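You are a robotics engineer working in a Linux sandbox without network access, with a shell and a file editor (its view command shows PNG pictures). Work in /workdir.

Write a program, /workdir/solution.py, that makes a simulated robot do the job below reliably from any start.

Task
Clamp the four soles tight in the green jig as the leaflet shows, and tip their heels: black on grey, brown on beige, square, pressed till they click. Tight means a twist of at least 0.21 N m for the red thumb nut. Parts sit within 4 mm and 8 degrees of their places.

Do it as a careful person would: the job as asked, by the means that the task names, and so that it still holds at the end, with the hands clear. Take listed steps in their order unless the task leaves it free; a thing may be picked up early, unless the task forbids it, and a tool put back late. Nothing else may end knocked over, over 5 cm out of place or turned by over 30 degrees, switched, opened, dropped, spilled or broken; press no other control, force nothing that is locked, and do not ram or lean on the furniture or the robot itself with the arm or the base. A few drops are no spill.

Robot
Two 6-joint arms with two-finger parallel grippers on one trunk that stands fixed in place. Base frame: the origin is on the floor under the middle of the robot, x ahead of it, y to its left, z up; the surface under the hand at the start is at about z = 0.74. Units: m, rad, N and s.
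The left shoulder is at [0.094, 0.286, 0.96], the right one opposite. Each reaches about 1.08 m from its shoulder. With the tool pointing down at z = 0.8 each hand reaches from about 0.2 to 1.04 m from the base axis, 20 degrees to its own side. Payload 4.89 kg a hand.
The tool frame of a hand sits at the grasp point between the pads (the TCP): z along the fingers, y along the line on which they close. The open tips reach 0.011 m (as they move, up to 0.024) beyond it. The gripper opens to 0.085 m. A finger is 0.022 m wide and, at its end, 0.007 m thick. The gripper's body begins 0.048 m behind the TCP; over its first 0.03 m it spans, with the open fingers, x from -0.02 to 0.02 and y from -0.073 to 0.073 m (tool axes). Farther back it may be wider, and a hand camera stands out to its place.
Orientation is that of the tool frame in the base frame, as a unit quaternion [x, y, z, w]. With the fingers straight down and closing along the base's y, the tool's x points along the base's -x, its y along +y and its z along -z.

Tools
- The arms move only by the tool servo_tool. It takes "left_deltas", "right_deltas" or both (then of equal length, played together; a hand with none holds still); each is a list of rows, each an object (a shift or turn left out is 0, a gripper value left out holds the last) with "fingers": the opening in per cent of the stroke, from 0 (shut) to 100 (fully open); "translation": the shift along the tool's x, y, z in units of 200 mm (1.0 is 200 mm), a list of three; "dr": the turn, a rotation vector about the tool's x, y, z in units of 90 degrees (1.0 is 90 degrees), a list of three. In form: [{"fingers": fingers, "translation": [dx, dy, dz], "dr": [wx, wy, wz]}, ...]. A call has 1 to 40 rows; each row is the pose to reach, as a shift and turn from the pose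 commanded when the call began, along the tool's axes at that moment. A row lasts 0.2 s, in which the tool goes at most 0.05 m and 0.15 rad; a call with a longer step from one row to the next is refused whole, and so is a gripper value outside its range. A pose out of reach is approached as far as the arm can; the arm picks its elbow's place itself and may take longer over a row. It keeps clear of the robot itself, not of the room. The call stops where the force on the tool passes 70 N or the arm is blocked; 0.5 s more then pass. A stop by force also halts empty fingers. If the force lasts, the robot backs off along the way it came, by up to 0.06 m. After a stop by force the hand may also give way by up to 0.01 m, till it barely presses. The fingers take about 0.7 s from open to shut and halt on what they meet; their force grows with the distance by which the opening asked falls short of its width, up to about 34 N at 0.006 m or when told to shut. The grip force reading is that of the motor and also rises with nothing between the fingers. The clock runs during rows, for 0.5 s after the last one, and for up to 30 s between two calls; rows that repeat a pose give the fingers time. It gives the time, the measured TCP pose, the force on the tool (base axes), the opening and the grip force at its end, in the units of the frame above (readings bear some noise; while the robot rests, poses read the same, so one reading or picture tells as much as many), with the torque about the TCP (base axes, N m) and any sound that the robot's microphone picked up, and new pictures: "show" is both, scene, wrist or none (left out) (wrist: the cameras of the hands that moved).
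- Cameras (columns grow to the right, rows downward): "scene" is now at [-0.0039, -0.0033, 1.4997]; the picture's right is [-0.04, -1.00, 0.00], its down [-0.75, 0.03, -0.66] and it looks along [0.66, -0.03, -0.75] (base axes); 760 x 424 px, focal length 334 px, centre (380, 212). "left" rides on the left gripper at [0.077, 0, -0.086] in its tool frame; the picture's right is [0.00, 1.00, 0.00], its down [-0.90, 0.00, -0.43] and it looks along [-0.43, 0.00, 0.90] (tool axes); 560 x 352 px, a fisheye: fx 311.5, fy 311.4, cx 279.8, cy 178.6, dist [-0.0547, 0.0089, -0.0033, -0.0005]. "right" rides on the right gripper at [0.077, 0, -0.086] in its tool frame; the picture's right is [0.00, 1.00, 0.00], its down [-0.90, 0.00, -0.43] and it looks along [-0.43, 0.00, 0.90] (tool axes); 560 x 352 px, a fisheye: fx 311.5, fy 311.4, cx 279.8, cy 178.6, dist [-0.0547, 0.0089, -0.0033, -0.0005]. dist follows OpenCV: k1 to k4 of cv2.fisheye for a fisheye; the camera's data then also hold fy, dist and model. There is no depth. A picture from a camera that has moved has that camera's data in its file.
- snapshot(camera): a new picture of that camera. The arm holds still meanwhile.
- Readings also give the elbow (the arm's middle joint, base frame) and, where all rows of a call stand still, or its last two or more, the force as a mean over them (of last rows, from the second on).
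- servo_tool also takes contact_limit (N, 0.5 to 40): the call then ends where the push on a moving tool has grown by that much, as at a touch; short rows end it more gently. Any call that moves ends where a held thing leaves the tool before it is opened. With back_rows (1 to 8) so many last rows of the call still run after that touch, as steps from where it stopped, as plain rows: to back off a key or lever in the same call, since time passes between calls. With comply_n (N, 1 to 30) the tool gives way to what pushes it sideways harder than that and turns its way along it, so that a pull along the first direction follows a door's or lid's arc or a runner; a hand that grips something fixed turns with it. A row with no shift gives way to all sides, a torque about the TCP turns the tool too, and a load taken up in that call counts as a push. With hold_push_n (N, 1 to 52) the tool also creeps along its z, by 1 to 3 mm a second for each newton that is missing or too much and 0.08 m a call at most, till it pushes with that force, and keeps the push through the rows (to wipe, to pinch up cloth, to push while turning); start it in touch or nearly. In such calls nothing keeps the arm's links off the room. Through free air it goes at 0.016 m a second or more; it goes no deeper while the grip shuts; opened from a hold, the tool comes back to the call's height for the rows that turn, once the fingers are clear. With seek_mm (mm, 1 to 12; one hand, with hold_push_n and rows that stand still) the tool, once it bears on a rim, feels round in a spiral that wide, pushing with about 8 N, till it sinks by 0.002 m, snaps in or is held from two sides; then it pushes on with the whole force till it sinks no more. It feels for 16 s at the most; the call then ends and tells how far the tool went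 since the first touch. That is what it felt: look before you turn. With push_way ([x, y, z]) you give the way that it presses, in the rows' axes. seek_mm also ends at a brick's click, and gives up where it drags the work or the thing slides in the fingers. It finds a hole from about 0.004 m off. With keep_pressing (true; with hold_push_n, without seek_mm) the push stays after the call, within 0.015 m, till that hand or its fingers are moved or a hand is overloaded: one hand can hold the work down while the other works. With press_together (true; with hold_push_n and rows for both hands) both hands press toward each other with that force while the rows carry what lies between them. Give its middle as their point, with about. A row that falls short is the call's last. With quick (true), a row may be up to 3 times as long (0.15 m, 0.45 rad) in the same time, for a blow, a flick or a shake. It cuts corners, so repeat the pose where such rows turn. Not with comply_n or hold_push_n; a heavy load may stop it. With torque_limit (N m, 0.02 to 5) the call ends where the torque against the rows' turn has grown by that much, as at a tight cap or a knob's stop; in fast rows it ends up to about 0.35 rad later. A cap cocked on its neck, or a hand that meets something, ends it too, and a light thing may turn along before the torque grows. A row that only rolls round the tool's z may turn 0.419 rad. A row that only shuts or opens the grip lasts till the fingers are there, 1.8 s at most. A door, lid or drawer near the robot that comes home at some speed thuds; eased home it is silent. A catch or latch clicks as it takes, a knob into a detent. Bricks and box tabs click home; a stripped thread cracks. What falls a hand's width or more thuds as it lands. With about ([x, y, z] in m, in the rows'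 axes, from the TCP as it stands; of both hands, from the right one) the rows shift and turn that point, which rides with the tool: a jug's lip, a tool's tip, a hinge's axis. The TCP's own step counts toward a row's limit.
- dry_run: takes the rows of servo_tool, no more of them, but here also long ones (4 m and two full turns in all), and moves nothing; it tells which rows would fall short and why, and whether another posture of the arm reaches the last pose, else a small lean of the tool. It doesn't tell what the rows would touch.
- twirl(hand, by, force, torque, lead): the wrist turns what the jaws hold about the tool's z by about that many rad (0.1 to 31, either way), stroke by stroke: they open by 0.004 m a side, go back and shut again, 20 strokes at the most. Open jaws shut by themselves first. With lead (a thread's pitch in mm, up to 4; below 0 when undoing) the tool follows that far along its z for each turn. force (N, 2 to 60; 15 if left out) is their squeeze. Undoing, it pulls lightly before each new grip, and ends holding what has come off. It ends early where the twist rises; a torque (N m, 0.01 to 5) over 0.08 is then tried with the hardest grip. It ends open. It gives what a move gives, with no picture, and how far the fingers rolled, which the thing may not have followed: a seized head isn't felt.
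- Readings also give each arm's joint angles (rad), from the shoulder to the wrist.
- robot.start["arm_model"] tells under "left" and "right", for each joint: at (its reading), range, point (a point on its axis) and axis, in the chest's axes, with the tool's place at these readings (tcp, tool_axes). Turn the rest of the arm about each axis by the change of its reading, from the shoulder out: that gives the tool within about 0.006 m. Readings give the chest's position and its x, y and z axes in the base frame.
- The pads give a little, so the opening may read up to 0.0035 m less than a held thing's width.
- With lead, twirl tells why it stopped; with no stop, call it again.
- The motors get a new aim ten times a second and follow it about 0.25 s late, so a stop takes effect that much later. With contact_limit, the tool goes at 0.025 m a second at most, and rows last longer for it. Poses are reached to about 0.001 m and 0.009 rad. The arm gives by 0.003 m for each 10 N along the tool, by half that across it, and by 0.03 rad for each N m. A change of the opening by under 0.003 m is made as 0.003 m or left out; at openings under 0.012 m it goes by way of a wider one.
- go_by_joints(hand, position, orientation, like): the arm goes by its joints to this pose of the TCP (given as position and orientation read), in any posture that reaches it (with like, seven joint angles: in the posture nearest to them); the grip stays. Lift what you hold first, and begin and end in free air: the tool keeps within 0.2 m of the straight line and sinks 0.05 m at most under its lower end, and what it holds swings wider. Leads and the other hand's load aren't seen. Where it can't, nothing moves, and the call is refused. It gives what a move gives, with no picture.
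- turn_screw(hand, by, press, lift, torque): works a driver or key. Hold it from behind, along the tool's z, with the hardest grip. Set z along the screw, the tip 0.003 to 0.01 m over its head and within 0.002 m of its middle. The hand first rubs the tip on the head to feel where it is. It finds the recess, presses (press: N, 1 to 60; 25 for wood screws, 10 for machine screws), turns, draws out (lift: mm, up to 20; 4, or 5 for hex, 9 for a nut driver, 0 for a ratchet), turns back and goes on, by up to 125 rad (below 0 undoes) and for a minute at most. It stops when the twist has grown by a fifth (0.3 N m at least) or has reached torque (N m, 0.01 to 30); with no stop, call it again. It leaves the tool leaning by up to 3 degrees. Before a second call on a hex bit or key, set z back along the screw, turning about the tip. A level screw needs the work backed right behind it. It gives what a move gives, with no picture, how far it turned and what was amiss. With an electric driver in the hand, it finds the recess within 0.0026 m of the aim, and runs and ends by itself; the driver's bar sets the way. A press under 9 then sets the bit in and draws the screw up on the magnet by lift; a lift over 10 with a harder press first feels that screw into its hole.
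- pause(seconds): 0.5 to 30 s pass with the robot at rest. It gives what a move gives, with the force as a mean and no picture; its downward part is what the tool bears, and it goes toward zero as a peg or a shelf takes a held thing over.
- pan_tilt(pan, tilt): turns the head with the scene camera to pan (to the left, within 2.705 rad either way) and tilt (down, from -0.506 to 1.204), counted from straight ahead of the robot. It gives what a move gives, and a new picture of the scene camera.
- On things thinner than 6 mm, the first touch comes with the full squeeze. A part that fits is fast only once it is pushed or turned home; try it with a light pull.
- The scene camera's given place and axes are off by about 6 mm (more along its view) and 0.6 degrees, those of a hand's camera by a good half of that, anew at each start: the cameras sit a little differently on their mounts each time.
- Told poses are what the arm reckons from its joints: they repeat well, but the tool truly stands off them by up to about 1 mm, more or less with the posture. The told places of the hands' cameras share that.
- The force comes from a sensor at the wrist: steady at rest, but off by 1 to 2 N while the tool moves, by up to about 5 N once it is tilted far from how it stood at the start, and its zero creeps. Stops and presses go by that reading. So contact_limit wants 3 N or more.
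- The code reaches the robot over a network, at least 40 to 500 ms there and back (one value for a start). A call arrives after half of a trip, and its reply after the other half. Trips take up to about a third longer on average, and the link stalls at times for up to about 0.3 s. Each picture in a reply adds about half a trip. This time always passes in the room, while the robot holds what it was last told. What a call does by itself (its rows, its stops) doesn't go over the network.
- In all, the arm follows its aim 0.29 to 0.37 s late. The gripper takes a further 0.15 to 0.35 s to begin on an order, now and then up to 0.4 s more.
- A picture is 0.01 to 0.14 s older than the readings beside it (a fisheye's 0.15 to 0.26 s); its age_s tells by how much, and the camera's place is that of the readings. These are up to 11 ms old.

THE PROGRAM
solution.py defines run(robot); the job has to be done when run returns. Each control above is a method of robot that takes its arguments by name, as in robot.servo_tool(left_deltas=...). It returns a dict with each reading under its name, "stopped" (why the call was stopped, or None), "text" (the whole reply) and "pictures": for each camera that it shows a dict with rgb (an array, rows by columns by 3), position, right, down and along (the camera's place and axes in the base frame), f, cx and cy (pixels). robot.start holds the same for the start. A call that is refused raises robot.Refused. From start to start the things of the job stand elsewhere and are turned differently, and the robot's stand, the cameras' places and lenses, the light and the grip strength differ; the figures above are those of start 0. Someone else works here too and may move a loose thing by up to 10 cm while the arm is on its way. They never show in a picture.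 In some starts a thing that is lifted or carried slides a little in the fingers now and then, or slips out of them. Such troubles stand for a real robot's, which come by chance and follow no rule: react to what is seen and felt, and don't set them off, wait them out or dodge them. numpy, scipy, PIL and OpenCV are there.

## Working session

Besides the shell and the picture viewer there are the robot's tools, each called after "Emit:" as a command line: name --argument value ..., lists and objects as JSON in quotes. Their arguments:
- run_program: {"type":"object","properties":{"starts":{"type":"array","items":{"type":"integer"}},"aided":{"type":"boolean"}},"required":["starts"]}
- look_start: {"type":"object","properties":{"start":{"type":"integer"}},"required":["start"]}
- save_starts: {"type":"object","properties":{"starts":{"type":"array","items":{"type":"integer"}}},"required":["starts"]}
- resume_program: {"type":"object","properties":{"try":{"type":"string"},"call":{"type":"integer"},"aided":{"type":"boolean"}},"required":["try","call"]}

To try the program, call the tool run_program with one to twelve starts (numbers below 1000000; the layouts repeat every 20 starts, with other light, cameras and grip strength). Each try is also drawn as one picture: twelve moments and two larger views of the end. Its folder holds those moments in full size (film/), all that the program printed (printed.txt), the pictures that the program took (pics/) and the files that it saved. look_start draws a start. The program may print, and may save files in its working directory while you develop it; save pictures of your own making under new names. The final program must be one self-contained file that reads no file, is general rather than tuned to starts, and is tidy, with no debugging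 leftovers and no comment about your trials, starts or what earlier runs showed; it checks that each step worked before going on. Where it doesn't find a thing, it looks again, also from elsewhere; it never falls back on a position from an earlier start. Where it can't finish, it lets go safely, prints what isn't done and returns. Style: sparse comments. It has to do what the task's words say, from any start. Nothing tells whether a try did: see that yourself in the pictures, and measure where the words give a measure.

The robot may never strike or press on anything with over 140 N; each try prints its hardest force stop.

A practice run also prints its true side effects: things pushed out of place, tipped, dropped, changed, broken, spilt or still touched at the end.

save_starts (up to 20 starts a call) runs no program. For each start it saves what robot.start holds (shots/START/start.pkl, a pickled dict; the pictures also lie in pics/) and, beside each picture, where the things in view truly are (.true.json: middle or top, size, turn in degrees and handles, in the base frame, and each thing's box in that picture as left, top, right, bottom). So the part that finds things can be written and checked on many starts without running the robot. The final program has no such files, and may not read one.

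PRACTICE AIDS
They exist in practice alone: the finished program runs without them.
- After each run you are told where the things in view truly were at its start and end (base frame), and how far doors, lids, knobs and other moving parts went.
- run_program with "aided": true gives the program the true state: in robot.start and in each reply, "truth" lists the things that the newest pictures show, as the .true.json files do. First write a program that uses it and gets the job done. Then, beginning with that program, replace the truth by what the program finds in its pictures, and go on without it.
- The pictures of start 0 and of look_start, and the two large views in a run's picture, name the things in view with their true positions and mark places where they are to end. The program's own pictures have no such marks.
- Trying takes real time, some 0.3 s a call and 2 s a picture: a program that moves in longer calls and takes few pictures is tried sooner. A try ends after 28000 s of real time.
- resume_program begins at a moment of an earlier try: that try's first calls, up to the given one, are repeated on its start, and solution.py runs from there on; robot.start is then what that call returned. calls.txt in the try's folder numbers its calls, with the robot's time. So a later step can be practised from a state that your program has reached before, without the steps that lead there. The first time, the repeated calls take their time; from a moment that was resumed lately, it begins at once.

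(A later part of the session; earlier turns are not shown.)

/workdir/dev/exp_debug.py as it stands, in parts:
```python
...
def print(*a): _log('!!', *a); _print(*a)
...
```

Emit:
resume_program --try "052_start668" --call 357

```text
start 668: the program ran to its end; ended at 1542 s after 0 calls; force stops 1, the hardest at 654 N; side effects: jig tip is still touched; picture: runs/053_start668/film.png
truly, at the start (base frame, m): left grey sandal sole middle [0.536, 0.297, 0.763], turned 7.0 degrees; right grey sandal sole middle [0.639, -0.209, 0.763], turned 0.0 degrees; left beige sandal sole middle [0.661, 0.464, 0.763], turned -169.0 degrees; right beige sandal sole middle [0.681, -0.325, 0.763], turned 172.0 degrees; clamp bar middle [0.844, 0.056, 0.747], turned -88.0 degrees; red thumb nut middle [0.942, 0.451, 0.749], turned -72.0 degrees; red thumb nut middle [1.001, 0.358, 0.749], turned -81.0 degrees; black peg tip middle [0.924, -0.307, 0.748], turned 146.0 degrees; black peg tip middle [0.815, -0.15, 0.748], turned 43.0 degrees; brown peg tip middle [0.921, -0.356, 0.748], turned 92.0 degrees; brown peg tip middle [0.881, -0.347, 0.748], turned -136.0 degrees; seat core middle [0.6, 0.575, 0.748], turned -90.0 degrees; water coupling middle [0.695, 0.575, 0.772], turned 90.0 degrees; cavity block middle [0.6, 0.652, 0.766], turned -90.0 degrees; copper sprue bush middle [0.75, 0.575, 0.762], turned -90.0 degrees; drilled holder middle [0.755, 0.575, 0.753], turned -90.0 degrees
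truly, at the end (base frame, m): left grey sandal sole middle [0.668, 0.194, 0.775], turned -180.0 degrees; right grey sandal sole middle [0.669, 0.097, 0.775], turned -180.0 degrees; left beige sandal sole middle [0.669, 0.005, 0.775], turned -180.0 degrees; right beige sandal sole middle [0.669, -0.094, 0.775], turned -180.0 degrees; clamp bar middle [0.708, 0.051, 0.773], turned -90.0 degrees; red thumb nut middle [0.708, 0.145, 0.789], turned -72.0 degrees; red thumb nut middle [0.708, -0.045, 0.789], turned -97.0 degrees; black peg tip middle [0.773, 0.194, 0.794], turned 0.0 degrees; black peg tip middle [0.774, 0.098, 0.794], turned 91.0 degrees; brown peg tip middle [0.775, 0.003, 0.794], turned 90.0 degrees; brown peg tip middle [0.881, -0.347, 0.748], turned -136.0 degrees; tipping leaflet middle [0.981, 0.111, 0.873], turned -91.0 degrees; tip holder middle [0.855, -0.265, 0.753], turned -90.0 degrees; cavity block middle [0.6, 0.652, 0.766], turned -90.0 degrees; seat core middle [0.6, 0.575, 0.748], turned -90.0 degrees; brass thumb nut middle [0.58, 0.74, 0.749], turned 90.0 degrees
t: 1541.7
left_position: [0.4198, 0.6006, 0.9998]
left_orientation: [0.003, 1.0, 0.0, -0.001]
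left_contact_force: [-0.4, 0.3, -0.3]
left_mean force: [-0.29, 0.31, -0.35]
left_wrist_torque: [-0.07, -0.05, -0.01]
left_gripper_width: 0.0848
left_grasp_force: 0.0
left_joint angles: [-0.801, -0.204, 0.0, 2.126, 1.92, 1.573, -0.805]
left_elbow: [0.0052, 0.353, 1.3758]
right_position: [0.7756, 0.0032, 0.8265]
right_orientation: [0.001, 1.0, 0.003, 0.004]
right_contact_force: [-10.1, -3.7, 51.3]
right_mean force: [-9.66, -4.61, 49.08]
right_wrist_torque: [-0.13, 0.33, -0.01]
right_gripper_width: 0.0
right_grasp_force: 30.5
right_joint angles: [0.372, 0.97, 0.0, 0.946, 1.925, 1.569, 0.374]
right_elbow: [0.3841, -0.286, 1.1999]
right joints allow a turn about the tool's z of: [2.618, -3.316]
chest position: [-0.0011, -0.0002, 0.9601]
chest axes: [[1.0, 0.0, 0.0015], [0.0, 1.0, 0.0001], [-0.0015, -0.0001, 1.0]]
head pan, tilt: [0.0, 0.801]
stops so far: 1, the hardest at 654 N
None
```

Emit:
resume_program --try "052_start668" --call 345

```text
start 668: the program ran to its end; ended at 1511 s after 0 calls; force stops 1, the hardest at 654 N; side effects: jig sole is still touched; jig tip is still touched; picture: runs/054_start668/film.png
truly, at the start (base frame, m): left grey sandal sole middle [0.536, 0.297, 0.763], turned 7.0 degrees; right grey sandal sole middle [0.639, -0.209, 0.763], turned 0.0 degrees; left beige sandal sole middle [0.661, 0.464, 0.763], turned -169.0 degrees; right beige sandal sole middle [0.681, -0.325, 0.763], turned 172.0 degrees; clamp bar middle [0.844, 0.056, 0.747], turned -88.0 degrees; red thumb nut middle [0.942, 0.451, 0.749], turned -72.0 degrees; red thumb nut middle [1.001, 0.358, 0.749], turned -81.0 degrees; black peg tip middle [0.924, -0.307, 0.748], turned 146.0 degrees; black peg tip middle [0.815, -0.15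, 0.748], turned 43.0 degrees; brown peg tip middle [0.921, -0.356, 0.748], turned 92.0 degrees; brown peg tip middle [0.881, -0.347, 0.748], turned -136.0 degrees; seat core middle [0.6, 0.575, 0.748], turned -90.0 degrees; water coupling middle [0.695, 0.575, 0.772], turned 90.0 degrees; cavity block middle [0.6, 0.652, 0.766], turned -90.0 degrees; copper sprue bush middle [0.75, 0.575, 0.762], turned -90.0 degrees; drilled holder middle [0.755, 0.575, 0.753], turned -90.0 degrees
truly, at the end (base frame, m): left grey sandal sole middle [0.668, 0.194, 0.775], turned -180.0 degrees; right grey sandal sole middle [0.669, 0.097, 0.775], turned -180.0 degrees; left beige sandal sole middle [0.668, 0.004, 0.775], turned 180.0 degrees; right beige sandal sole middle [0.669, -0.094, 0.775], turned -180.0 degrees; clamp bar middle [0.708, 0.051, 0.773], turned -90.0 degrees; red thumb nut middle [0.708, 0.145, 0.789], turned -72.0 degrees; red thumb nut middle [0.708, -0.045, 0.789], turned -97.0 degrees; black peg tip middle [0.773, 0.194, 0.794], turned 0.0 degrees; black peg tip middle [0.774, 0.098, 0.794], turned 91.0 degrees; brown peg tip middle [0.774, 0.003, 0.795], turned 90.0 degrees; brown peg tip middle [0.881, -0.347, 0.748], turned -136.0 degrees; tipping leaflet middle [0.981, 0.111, 0.873], turned -91.0 degrees; tip holder middle [0.855, -0.265, 0.753], turned -90.0 degrees; cavity block middle [0.6, 0.652, 0.766], turned -90.0 degrees; seat core middle [0.6, 0.575, 0.748], turned -90.0 degrees; brass thumb nut middle [0.58, 0.74, 0.749], turned 90.0 degrees
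t: 1510.5
left_position: [0.421, 0.6008, 0.9991]
left_orientation: [0.002, 1.0, 0.0, -0.002]
left_contact_force: [-0.3, 0.3, -0.5]
left_mean force: [0.01, 0.51, -0.64]
left_wrist_torque: [-0.04, -0.03, -0.01]
left_gripper_width: 0.0848
left_grasp_force: 0.0
left_joint angles: [-0.801, -0.204, 0.0, 2.126, 1.92, 1.573, -0.805]
left_elbow: [0.0052, 0.353, 1.3758]
right_position: [0.7743, 0.0022, 0.8202]
right_orientation: [-0.001, 1.0, 0.0, -0.003]
right_contact_force: [-0.9, -0.2, 0.3]
right_mean force: [-0.79, 1.17, 8.01]
right_wrist_torque: [-0.02, -0.1, -0.01]
right_gripper_width: 0.0181
right_grasp_force: 40.4
right_joint angles: [0.372, 0.977, 0.0, 0.946, 1.918, 1.569, 0.37]
right_elbow: [0.3861, -0.286, 1.1979]
right joints allow a turn about the tool's z of: [2.618, -3.316]
the right tool went since the first touch: [-0.0007, -0.0006, -0.0071]
chest position: [0.0001, -0.0, 0.9599]
chest axes: [[1.0, 0.0, 0.0001], [0.0, 1.0, 0.0], [-0.0001, 0.0, 1.0]]
head pan, tilt: [0.0, 0.801]
heard: snap
stops so far: 1, the hardest at 654 N
stopped in row 5 (right hand): it sank and bears again, or is held from two sides; the commanded pose is now the measured one
stopped in row 5 (right hand): it sank and bears again, or is held from two sides; the commanded pose is now the measured one
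```

Emit:
resume_program --try "052_start668" --call 344

```text
start 668: the program ran to its end; ended at 1498 s after 0 calls; force stops 1, the hardest at 654 N; side effects: jig tip is still touched; picture: runs/055_start668/film.png
truly, at the start (base frame, m): left grey sandal sole middle [0.536, 0.297, 0.763], turned 7.0 degrees; right grey sandal sole middle [0.639, -0.209, 0.763], turned 0.0 degrees; left beige sandal sole middle [0.661, 0.464, 0.763], turned -169.0 degrees; right beige sandal sole middle [0.681, -0.325, 0.763], turned 172.0 degrees; clamp bar middle [0.844, 0.056, 0.747], turned -88.0 degrees; red thumb nut middle [0.942, 0.451, 0.749], turned -72.0 degrees; red thumb nut middle [1.001, 0.358, 0.749], turned -81.0 degrees; black peg tip middle [0.924, -0.307, 0.748], turned 146.0 degrees; black peg tip middle [0.815, -0.15, 0.748], turned 43.0 degrees; brown peg tip middle [0.921, -0.356, 0.748], turned 92.0 degrees; brown peg tip middle [0.881, -0.347, 0.748], turned -136.0 degrees; seat core middle [0.6, 0.575, 0.748], turned -90.0 degrees; water coupling middle [0.695, 0.575, 0.772], turned 90.0 degrees; cavity block middle [0.6, 0.652, 0.766], turned -90.0 degrees; copper sprue bush middle [0.75, 0.575, 0.762], turned -90.0 degrees; drilled holder middle [0.755, 0.575, 0.753], turned -90.0 degrees
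truly, at the end (base frame, m): left grey sandal sole middle [0.668, 0.194, 0.775], turned -180.0 degrees; right grey sandal sole middle [0.669, 0.097, 0.775], turned -180.0 degrees; left beige sandal sole middle [0.669, 0.004, 0.775], turned -180.0 degrees; right beige sandal sole middle [0.669, -0.094, 0.775], turned -180.0 degrees; clamp bar middle [0.708, 0.051, 0.773], turned -90.0 degrees; red thumb nut middle [0.708, 0.145, 0.789], turned -72.0 degrees; red thumb nut middle [0.708, -0.045, 0.789], turned -97.0 degrees; black peg tip middle [0.773, 0.194, 0.794], turned 0.0 degrees; black peg tip middle [0.774, 0.098, 0.794], turned 91.0 degrees; brown peg tip middle [0.774, 0.003, 0.803], turned 90.0 degrees; brown peg tip middle [0.881, -0.347, 0.748], turned -136.0 degrees; tipping leaflet middle [0.981, 0.111, 0.873], turned -91.0 degrees; tip holder middle [0.855, -0.265, 0.753], turned -90.0 degrees; cavity block middle [0.6, 0.652, 0.766], turned -90.0 degrees; seat core middle [0.6, 0.575, 0.748], turned -90.0 degrees; brass thumb nut middle [0.58, 0.74, 0.749], turned 90.0 degrees
t: 1497.5
left_position: [0.4211, 0.6007, 0.999]
left_orientation: [0.003, 1.0, 0.0, -0.002]
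left_contact_force: [0.3, 0.6, -0.7]
left_wrist_torque: [-0.1, 0.05, -0.01]
left_gripper_width: 0.0848
left_grasp_force: 0.1
left_joint angles: [-0.801, -0.204, 0.0, 2.126, 1.92, 1.573, -0.805]
left_elbow: [0.0051, 0.353, 1.376]
right_position: [0.7752, 0.0028, 0.8275]
right_orientation: [-0.001, 1.0, 0.0, -0.002]
right_contact_force: [0.1, 0.5, 1.0]
right_wrist_torque: [-0.05, -0.01, -0.01]
right_gripper_width: 0.0181
right_grasp_force: 40.4
right_joint angles: [0.372, 0.97, 0.0, 0.939, 1.906, 1.569, 0.37]
right_elbow: [0.3839, -0.2862, 1.2]
right joints allow a turn about the tool's z of: [2.618, -3.316]
chest position: [0.0001, -0.0, 0.9599]
chest axes: [[1.0, 0.0, 0.0], [0.0, 1.0, 0.0], [0.0, 0.0, 1.0]]
head pan, tilt: [0.0, 0.801]
stops so far: 1, the hardest at 654 N
stopped in row 6 (right hand): the force on the tool changed by as much as was asked; the commanded pose now lies on the row's line, as far along as the tool got
stopped in row 6 (right hand): the force on the tool changed by as much as was asked; the commanded pose now lies on the row's line, as far along as the tool got
```

```bash
cd /workdir && cat > solution.py <<'EOF'
def run(robot):
    print("\n".join(l for l in robot.start["text"].split("\n") if not any(w in l for w in ("joint", "elbow", "chest", "head"))))
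EOF
```

```text
(no output)
```

Emit:
resume_program --try "052_start668" --call 233

```text
start 668: the program ran to its end; ended at 1099 s after 0 calls; force stops 1, the hardest at 654 N; side effects: none; picture: runs/056_start668/film.png
truly, at the start (base frame, m): left grey sandal sole middle [0.536, 0.297, 0.763], turned 7.0 degrees; right grey sandal sole middle [0.639, -0.209, 0.763], turned 0.0 degrees; left beige sandal sole middle [0.661, 0.464, 0.763], turned -169.0 degrees; right beige sandal sole middle [0.681, -0.325, 0.763], turned 172.0 degrees; clamp bar middle [0.844, 0.056, 0.747], turned -88.0 degrees; red thumb nut middle [0.942, 0.451, 0.749], turned -72.0 degrees; red thumb nut middle [1.001, 0.358, 0.749], turned -81.0 degrees; black peg tip middle [0.924, -0.307, 0.748], turned 146.0 degrees; black peg tip middle [0.815, -0.15, 0.748], turned 43.0 degrees; brown peg tip middle [0.921, -0.356, 0.748], turned 92.0 degrees; brown peg tip middle [0.881, -0.347, 0.748], turned -136.0 degrees; seat core middle [0.6, 0.575, 0.748], turned -90.0 degrees; water coupling middle [0.695, 0.575, 0.772], turned 90.0 degrees; cavity block middle [0.6, 0.652, 0.766], turned -90.0 degrees; copper sprue bush middle [0.75, 0.575, 0.762], turned -90.0 degrees; drilled holder middle [0.755, 0.575, 0.753], turned -90.0 degrees
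truly, at the end (base frame, m): left grey sandal sole middle [0.668, 0.194, 0.775], turned -180.0 degrees; right grey sandal sole middle [0.669, 0.096, 0.775], turned -180.0 degrees; left beige sandal sole middle [0.668, 0.004, 0.775], turned -180.0 degrees; right beige sandal sole middle [0.669, -0.094, 0.775], turned -180.0 degrees; clamp bar middle [0.708, 0.051, 0.773], turned -90.0 degrees; red thumb nut middle [0.708, 0.145, 0.789], turned -72.0 degrees; red thumb nut middle [0.708, -0.045, 0.789], turned -97.0 degrees; black peg tip middle [0.406, 0.0, 0.748], turned 90.0 degrees; brown peg tip middle [0.921, -0.356, 0.748], turned 92.0 degrees; brown peg tip middle [0.881, -0.347, 0.748], turned -136.0 degrees; tip holder middle [0.855, -0.265, 0.753], turned -90.0 degrees; tipping leaflet middle [0.981, 0.111, 0.873], turned -91.0 degrees
t: 1098.7
left_position: [0.7084, -0.045, 0.8668]
left_orientation: [0.001, 1.0, 0.0, -0.001]
left_contact_force: [0.0, 0.6, -0.3]
left_mean force: [-0.12, 0.53, -0.05]
left_wrist_torque: [-0.12, 0.0, 0.0]
left_gripper_width: 0.0848
left_grasp_force: 0.1
right_position: [0.4205, -0.6003, 0.9988]
right_orientation: [-0.001, 1.0, -0.001, 0.002]
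right_contact_force: [-0.4, 0.5, 0.1]
right_mean force: [-0.26, 0.34, -0.07]
right_wrist_torque: [-0.05, -0.04, -0.01]
right_gripper_width: 0.0853
right_grasp_force: 0.0
stops so far: 1, the hardest at 654 N
```

Emit:
resume_program --try "052_start668" --call 134

```text
start 668: the program ran to its end; ended at 483 s after 0 calls; force stops 1, the hardest at 654 N; side effects: none; picture: runs/057_start668/film.png
truly, at the start (base frame, m): left grey sandal sole middle [0.536, 0.297, 0.763], turned 7.0 degrees; right grey sandal sole middle [0.639, -0.209, 0.763], turned 0.0 degrees; left beige sandal sole middle [0.661, 0.464, 0.763], turned -169.0 degrees; right beige sandal sole middle [0.681, -0.325, 0.763], turned 172.0 degrees; clamp bar middle [0.844, 0.056, 0.747], turned -88.0 degrees; red thumb nut middle [0.942, 0.451, 0.749], turned -72.0 degrees; red thumb nut middle [1.001, 0.358, 0.749], turned -81.0 degrees; black peg tip middle [0.924, -0.307, 0.748], turned 146.0 degrees; black peg tip middle [0.815, -0.15, 0.748], turned 43.0 degrees; brown peg tip middle [0.921, -0.356, 0.748], turned 92.0 degrees; brown peg tip middle [0.881, -0.347, 0.748], turned -136.0 degrees; seat core middle [0.6, 0.575, 0.748], turned -90.0 degrees; water coupling middle [0.695, 0.575, 0.772], turned 90.0 degrees; cavity block middle [0.6, 0.652, 0.766], turned -90.0 degrees; copper sprue bush middle [0.75, 0.575, 0.762], turned -90.0 degrees; drilled holder middle [0.755, 0.575, 0.753], turned -90.0 degrees
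truly, at the end (base frame, m): left grey sandal sole middle [0.668, 0.194, 0.775], turned -180.0 degrees; right grey sandal sole middle [0.669, 0.096, 0.775], turned -180.0 degrees; left beige sandal sole middle [0.668, 0.004, 0.775], turned -180.0 degrees; right beige sandal sole middle [0.669, -0.094, 0.775], turned -180.0 degrees; clamp bar middle [0.844, 0.056, 0.747], turned -88.0 degrees; red thumb nut middle [0.942, 0.451, 0.749], turned -72.0 degrees; red thumb nut middle [1.001, 0.358, 0.749], turned -81.0 degrees; black peg tip middle [0.924, -0.307, 0.748], turned 146.0 degrees; black peg tip middle [0.406, 0.0, 0.748], turned 90.0 degrees; brown peg tip middle [0.921, -0.356, 0.748], turned 92.0 degrees; brown peg tip middle [0.881, -0.347, 0.748], turned -136.0 degrees; tip holder middle [0.855, -0.265, 0.753], turned -90.0 degrees; cavity block middle [0.6, 0.652, 0.766], turned -90.0 degrees; seat core middle [0.6, 0.575, 0.748], turned -90.0 degrees; brass thumb nut middle [0.58, 0.74, 0.749], turned 90.0 degrees; core pin middle [0.58, 0.815, 0.758], turned -90.0 degrees
t: 483.1
left_position: [0.4201, 0.6004, 0.9985]
left_orientation: [0.0, 1.0, -0.002, 0.0]
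left_contact_force: [0.0, 0.5, 0.1]
left_mean force: [-0.28, 0.51, 0.08]
left_wrist_torque: [-0.08, -0.02, 0.03]
left_gripper_width: 0.0853
left_grasp_force: 0.0
right_position: [0.6869, -0.0929, 0.9254]
right_orientation: [0.486, 0.874, 0.002, 0.0]
right_contact_force: [-0.1, 0.2, 0.0]
right_mean force: [-0.28, 0.17, 0.02]
right_wrist_torque: [-0.02, -0.01, -0.03]
right_gripper_width: 0.0853
right_grasp_force: 0.1
stops so far: 1, the hardest at 654 N
```

Emit:
resume_program --try "052_start668" --call 111

```text
start 668: the program ran to its end; ended at 405 s after 0 calls; force stops 0; side effects: jig sole is still touched; picture: runs/058_start668/film.png
truly, at the start (base frame, m): left grey sandal sole middle [0.536, 0.297, 0.763], turned 7.0 degrees; right grey sandal sole middle [0.639, -0.209, 0.763], turned 0.0 degrees; left beige sandal sole middle [0.661, 0.464, 0.763], turned -169.0 degrees; right beige sandal sole middle [0.681, -0.325, 0.763], turned 172.0 degrees; clamp bar middle [0.844, 0.056, 0.747], turned -88.0 degrees; red thumb nut middle [0.942, 0.451, 0.749], turned -72.0 degrees; red thumb nut middle [1.001, 0.358, 0.749], turned -81.0 degrees; black peg tip middle [0.924, -0.307, 0.748], turned 146.0 degrees; black peg tip middle [0.815, -0.15, 0.748], turned 43.0 degrees; brown peg tip middle [0.921, -0.356, 0.748], turned 92.0 degrees; brown peg tip middle [0.881, -0.347, 0.748], turned -136.0 degrees; seat core middle [0.6, 0.575, 0.748], turned -90.0 degrees; water coupling middle [0.695, 0.575, 0.772], turned 90.0 degrees; cavity block middle [0.6, 0.652, 0.766], turned -90.0 degrees; copper sprue bush middle [0.75, 0.575, 0.762], turned -90.0 degrees; drilled holder middle [0.755, 0.575, 0.753], turned -90.0 degrees
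truly, at the end (base frame, m): left grey sandal sole middle [0.668, 0.194, 0.775], turned -180.0 degrees; right grey sandal sole middle [0.669, 0.096, 0.775], turned -180.0 degrees; left beige sandal sole middle [0.668, 0.004, 0.775], turned -180.0 degrees; right beige sandal sole middle [0.668, -0.094, 0.779], turned 180.0 degrees; clamp bar middle [0.844, 0.056, 0.747], turned -88.0 degrees; red thumb nut middle [0.942, 0.451, 0.749], turned -72.0 degrees; red thumb nut middle [1.001, 0.358, 0.749], turned -81.0 degrees; black peg tip middle [0.924, -0.307, 0.748], turned 146.0 degrees; black peg tip middle [0.406, 0.0, 0.748], turned 90.0 degrees; brown peg tip middle [0.921, -0.356, 0.748], turned 92.0 degrees; brown peg tip middle [0.881, -0.347, 0.748], turned -136.0 degrees; tip holder middle [0.855, -0.265, 0.753], turned -90.0 degrees; cavity block middle [0.6, 0.652, 0.766], turned -90.0 degrees; seat core middle [0.6, 0.575, 0.748], turned -90.0 degrees; brass thumb nut middle [0.58, 0.74, 0.749], turned 90.0 degrees; tipping leaflet middle [0.981, 0.111, 0.873], turned -91.0 degrees
t: 404.9
left_position: [0.4203, 0.6005, 0.9984]
left_orientation: [0.0, 1.0, -0.002, 0.0]
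left_contact_force: [-0.1, 0.3, 0.0]
left_wrist_torque: [-0.06, -0.02, 0.0]
left_gripper_width: 0.0853
left_grasp_force: 0.1
right_position: [0.6983, -0.0943, 0.7839]
right_orientation: [0.001, 1.0, -0.003, 0.001]
right_contact_force: [3.1, 0.4, -1.8]
right_wrist_torque: [-0.06, -0.23, -0.06]
right_gripper_width: 0.034
right_grasp_force: 40.4
stopped in row 13 (right hand): the force on the tool changed by as much as was asked; the commanded pose now lies on the row's line, as far along as the tool got
```

Emit:
resume_program --try "052_start668" --call 112

```text
start 668: the program ran to its end; ended at 423 s after 0 calls; force stops 0; side effects: jig sole is still touched; picture: runs/059_start668/film.png
truly, at the start (base frame, m): left grey sandal sole middle [0.536, 0.297, 0.763], turned 7.0 degrees; right grey sandal sole middle [0.639, -0.209, 0.763], turned 0.0 degrees; left beige sandal sole middle [0.661, 0.464, 0.763], turned -169.0 degrees; right beige sandal sole middle [0.681, -0.325, 0.763], turned 172.0 degrees; clamp bar middle [0.844, 0.056, 0.747], turned -88.0 degrees; red thumb nut middle [0.942, 0.451, 0.749], turned -72.0 degrees; red thumb nut middle [1.001, 0.358, 0.749], turned -81.0 degrees; black peg tip middle [0.924, -0.307, 0.748], turned 146.0 degrees; black peg tip middle [0.815, -0.15, 0.748], turned 43.0 degrees; brown peg tip middle [0.921, -0.356, 0.748], turned 92.0 degrees; brown peg tip middle [0.881, -0.347, 0.748], turned -136.0 degrees; seat core middle [0.6, 0.575, 0.748], turned -90.0 degrees; water coupling middle [0.695, 0.575, 0.772], turned 90.0 degrees; cavity block middle [0.6, 0.652, 0.766], turned -90.0 degrees; copper sprue bush middle [0.75, 0.575, 0.762], turned -90.0 degrees; drilled holder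 middle [0.755, 0.575, 0.753], turned -90.0 degrees
truly, at the end (base frame, m): left grey sandal sole middle [0.668, 0.194, 0.775], turned -180.0 degrees; right grey sandal sole middle [0.669, 0.096, 0.775], turned -180.0 degrees; left beige sandal sole middle [0.668, 0.004, 0.775], turned -180.0 degrees; right beige sandal sole middle [0.671, -0.094, 0.775], turned 176.0 degrees; clamp bar middle [0.844, 0.056, 0.747], turned -88.0 degrees; red thumb nut middle [0.942, 0.451, 0.749], turned -72.0 degrees; black peg tip middle [0.924, -0.307, 0.748], turned 146.0 degrees; black peg tip middle [0.406, 0.0, 0.748], turned 90.0 degrees; brown peg tip middle [0.921, -0.356, 0.748], turned 92.0 degrees; tip holder middle [0.855, -0.265, 0.753], turned -90.0 degrees; cavity block middle [0.6, 0.652, 0.766], turned -90.0 degrees; seat core middle [0.6, 0.575, 0.748], turned -90.0 degrees; brass thumb nut middle [0.58, 0.74, 0.749], turned 90.0 degrees; tipping leaflet middle [0.981, 0.111, 0.873], turned -91.0 degrees; water coupling middle [0.695, 0.575, 0.772], turned 90.0 degrees; core pin middle [0.58, 0.815, 0.758], turned -90.0 degrees
t: 422.9
left_position: [0.42, 0.6004, 0.9986]
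left_orientation: [0.0, 1.0, -0.002, 0.0]
left_contact_force: [-0.2, 0.4, 0.2]
left_mean force: [-0.13, 0.22, 0.13]
left_wrist_torque: [-0.08, -0.03, 0.01]
left_gripper_width: 0.0853
left_grasp_force: 0.0
right_position: [0.7036, -0.0959, 0.7789]
right_orientation: [0.024, 0.999, -0.002, -0.021]
right_contact_force: [0.5, -4.9, 6.9]
right_mean force: [0.9, -0.47, 6.77]
right_wrist_torque: [-0.1, 0.08, -0.28]
right_gripper_width: 0.0336
right_grasp_force: 40.4
the right tool went since the first touch: [0.0056, -0.0015, -0.0009]
```

Emit:
resume_program --try "052_start668" --call 115

```text
start 668: the program ran to its end; ended at 429 s after 0 calls; force stops 1, the hardest at 654 N; side effects: none; picture: runs/060_start668/film.png
truly, at the start (base frame, m): left grey sandal sole middle [0.536, 0.297, 0.763], turned 7.0 degrees; right grey sandal sole middle [0.639, -0.209, 0.763], turned 0.0 degrees; left beige sandal sole middle [0.661, 0.464, 0.763], turned -169.0 degrees; right beige sandal sole middle [0.681, -0.325, 0.763], turned 172.0 degrees; clamp bar middle [0.844, 0.056, 0.747], turned -88.0 degrees; red thumb nut middle [0.942, 0.451, 0.749], turned -72.0 degrees; red thumb nut middle [1.001, 0.358, 0.749], turned -81.0 degrees; black peg tip middle [0.924, -0.307, 0.748], turned 146.0 degrees; black peg tip middle [0.815, -0.15, 0.748], turned 43.0 degrees; brown peg tip middle [0.921, -0.356, 0.748], turned 92.0 degrees; brown peg tip middle [0.881, -0.347, 0.748], turned -136.0 degrees; seat core middle [0.6, 0.575, 0.748], turned -90.0 degrees; water coupling middle [0.695, 0.575, 0.772], turned 90.0 degrees; cavity block middle [0.6, 0.652, 0.766], turned -90.0 degrees; copper sprue bush middle [0.75, 0.575, 0.762], turned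 -90.0 degrees; drilled holder middle [0.755, 0.575, 0.753], turned -90.0 degrees
truly, at the end (base frame, m): left grey sandal sole middle [0.668, 0.194, 0.775], turned -180.0 degrees; right grey sandal sole middle [0.669, 0.096, 0.775], turned -180.0 degrees; left beige sandal sole middle [0.668, 0.004, 0.775], turned -180.0 degrees; right beige sandal sole middle [0.666, -0.089, 0.78], turned 177.0 degrees; clamp bar middle [0.844, 0.056, 0.747], turned -88.0 degrees; red thumb nut middle [0.942, 0.451, 0.749], turned -72.0 degrees; black peg tip middle [0.924, -0.307, 0.748], turned 146.0 degrees; black peg tip middle [0.406, 0.0, 0.748], turned 90.0 degrees; brown peg tip middle [0.921, -0.356, 0.748], turned 92.0 degrees; tip holder middle [0.855, -0.265, 0.753], turned -90.0 degrees; cavity block middle [0.6, 0.652, 0.766], turned -90.0 degrees; seat core middle [0.6, 0.575, 0.748], turned -90.0 degrees; brass thumb nut middle [0.58, 0.74, 0.749], turned 90.0 degrees; tipping leaflet middle [0.981, 0.111, 0.873], turned -91.0 degrees; water coupling middle [0.695, 0.575, 0.772], turned 90.0 degrees; core pin middle [0.58, 0.815, 0.758], turned -90.0 degrees
t: 428.7
left_position: [0.4199, 0.6004, 0.9986]
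left_orientation: [0.0, 1.0, -0.002, 0.0]
left_contact_force: [-0.1, 0.4, 0.2]
left_mean force: [-0.19, 0.28, 0.3]
left_wrist_torque: [-0.07, -0.02, 0.02]
left_gripper_width: 0.0853
left_grasp_force: 0.0
right_position: [0.7077, -0.091, 0.7756]
right_orientation: [0.062, 0.996, 0.061, 0.004]
right_contact_force: [-0.4, -3.4, 8.4]
right_mean force: [-0.06, -3.54, 6.38]
right_wrist_torque: [-0.23, 0.01, -0.02]
right_gripper_width: 0.0567
right_grasp_force: 0.4
stops so far: 1, the hardest at 654 N
```

Emit:
resume_program --try "052_start668" --call 113

```text
start 668: the program ran to its end; ended at 425 s after 0 calls; force stops 0; side effects: jig sole is still touched; picture: runs/061_start668/film.png
truly, at the start (base frame, m): left grey sandal sole middle [0.536, 0.297, 0.763], turned 7.0 degrees; right grey sandal sole middle [0.639, -0.209, 0.763], turned 0.0 degrees; left beige sandal sole middle [0.661, 0.464, 0.763], turned -169.0 degrees; right beige sandal sole middle [0.681, -0.325, 0.763], turned 172.0 degrees; clamp bar middle [0.844, 0.056, 0.747], turned -88.0 degrees; red thumb nut middle [0.942, 0.451, 0.749], turned -72.0 degrees; red thumb nut middle [1.001, 0.358, 0.749], turned -81.0 degrees; black peg tip middle [0.924, -0.307, 0.748], turned 146.0 degrees; black peg tip middle [0.815, -0.15, 0.748], turned 43.0 degrees; brown peg tip middle [0.921, -0.356, 0.748], turned 92.0 degrees; brown peg tip middle [0.881, -0.347, 0.748], turned -136.0 degrees; seat core middle [0.6, 0.575, 0.748], turned -90.0 degrees; water coupling middle [0.695, 0.575, 0.772], turned 90.0 degrees; cavity block middle [0.6, 0.652, 0.766], turned -90.0 degrees; copper sprue bush middle [0.75, 0.575, 0.762], turned -90.0 degrees; drilled holder middle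 [0.755, 0.575, 0.753], turned -90.0 degrees
truly, at the end (base frame, m): left grey sandal sole middle [0.668, 0.194, 0.775], turned -180.0 degrees; right grey sandal sole middle [0.669, 0.096, 0.775], turned -180.0 degrees; left beige sandal sole middle [0.668, 0.004, 0.775], turned -180.0 degrees; right beige sandal sole middle [0.671, -0.094, 0.775], turned 176.0 degrees; clamp bar middle [0.844, 0.056, 0.747], turned -88.0 degrees; red thumb nut middle [0.942, 0.451, 0.749], turned -72.0 degrees; black peg tip middle [0.924, -0.307, 0.748], turned 146.0 degrees; black peg tip middle [0.406, 0.0, 0.748], turned 90.0 degrees; brown peg tip middle [0.921, -0.356, 0.748], turned 92.0 degrees; tip holder middle [0.855, -0.265, 0.753], turned -90.0 degrees; cavity block middle [0.6, 0.652, 0.766], turned -90.0 degrees; seat core middle [0.6, 0.575, 0.748], turned -90.0 degrees; brass thumb nut middle [0.58, 0.74, 0.749], turned 90.0 degrees; tipping leaflet middle [0.981, 0.111, 0.873], turned -91.0 degrees; water coupling middle [0.695, 0.575, 0.772], turned 90.0 degrees; core pin middle [0.58, 0.815, 0.758], turned -90.0 degrees
t: 424.5
left_position: [0.4201, 0.6005, 0.9985]
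left_orientation: [0.0, 1.0, -0.002, 0.0]
left_contact_force: [-0.1, 0.2, 0.2]
left_wrist_torque: [-0.06, -0.05, 0.02]
left_gripper_width: 0.0853
left_grasp_force: 0.1
right_position: [0.7037, -0.0958, 0.7788]
right_orientation: [0.025, 0.999, -0.002, -0.021]
right_contact_force: [-0.7, 0.2, 1.4]
right_wrist_torque: [-0.04, -0.15, -0.02]
right_gripper_width: 0.0336
right_grasp_force: 40.4
stopped in row 4 (right hand): the force on the tool changed by as much as was asked; the commanded pose now lies on the row's line, as far along as the tool got
```

Emit:
resume_program --try "052_start668" --call 114

```text
start 668: the program ran to its end; ended at 426 s after 0 calls; force stops 1, the hardest at 654 N; side effects: none; picture: runs/062_start668/film.png
truly, at the start (base frame, m): left grey sandal sole middle [0.536, 0.297, 0.763], turned 7.0 degrees; right grey sandal sole middle [0.639, -0.209, 0.763], turned 0.0 degrees; left beige sandal sole middle [0.661, 0.464, 0.763], turned -169.0 degrees; right beige sandal sole middle [0.681, -0.325, 0.763], turned 172.0 degrees; clamp bar middle [0.844, 0.056, 0.747], turned -88.0 degrees; red thumb nut middle [0.942, 0.451, 0.749], turned -72.0 degrees; red thumb nut middle [1.001, 0.358, 0.749], turned -81.0 degrees; black peg tip middle [0.924, -0.307, 0.748], turned 146.0 degrees; black peg tip middle [0.815, -0.15, 0.748], turned 43.0 degrees; brown peg tip middle [0.921, -0.356, 0.748], turned 92.0 degrees; brown peg tip middle [0.881, -0.347, 0.748], turned -136.0 degrees; seat core middle [0.6, 0.575, 0.748], turned -90.0 degrees; water coupling middle [0.695, 0.575, 0.772], turned 90.0 degrees; cavity block middle [0.6, 0.652, 0.766], turned -90.0 degrees; copper sprue bush middle [0.75, 0.575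, 0.762], turned -90.0 degrees; drilled holder middle [0.755, 0.575, 0.753], turned -90.0 degrees
truly, at the end (base frame, m): left grey sandal sole middle [0.668, 0.194, 0.775], turned -180.0 degrees; right grey sandal sole middle [0.669, 0.096, 0.775], turned -180.0 degrees; left beige sandal sole middle [0.668, 0.004, 0.775], turned -180.0 degrees; right beige sandal sole middle [0.666, -0.089, 0.78], turned 177.0 degrees; clamp bar middle [0.844, 0.056, 0.747], turned -88.0 degrees; red thumb nut middle [0.942, 0.451, 0.749], turned -72.0 degrees; black peg tip middle [0.924, -0.307, 0.748], turned 146.0 degrees; black peg tip middle [0.406, 0.0, 0.748], turned 90.0 degrees; brown peg tip middle [0.921, -0.356, 0.748], turned 92.0 degrees; tip holder middle [0.855, -0.265, 0.753], turned -90.0 degrees; cavity block middle [0.6, 0.652, 0.766], turned -90.0 degrees; seat core middle [0.6, 0.575, 0.748], turned -90.0 degrees; brass thumb nut middle [0.58, 0.74, 0.749], turned 90.0 degrees; tipping leaflet middle [0.981, 0.111, 0.873], turned -91.0 degrees; water coupling middle [0.695, 0.575, 0.772], turned 90.0 degrees; core pin middle [0.58, 0.815, 0.758], turned -90.0 degrees
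t: 426.0
left_position: [0.4205, 0.5995, 0.9993]
left_orientation: [0.0, 1.0, -0.001, 0.0]
left_contact_force: [-0.2, -0.5, -0.2]
left_mean force: [-0.22, 0.24, 0.18]
left_wrist_torque: [0.02, -0.05, 0.02]
left_gripper_width: 0.0853
left_grasp_force: 0.1
right_position: [0.708, -0.0925, 0.7737]
right_orientation: [0.065, 0.995, 0.072, 0.003]
right_contact_force: [-2.4, -5.3, 4.8]
right_mean force: [9.35, 10.5, -18.55]
right_wrist_torque: [-0.03, -0.08, -0.02]
right_gripper_width: 0.0628
right_grasp_force: 0.0
stops so far: 1, the hardest at 654 N
stopped in row 1 (right hand): the force on the tool passed its limit at 654 N (the readings are from after the stop); the commanded pose is now the measured one
```

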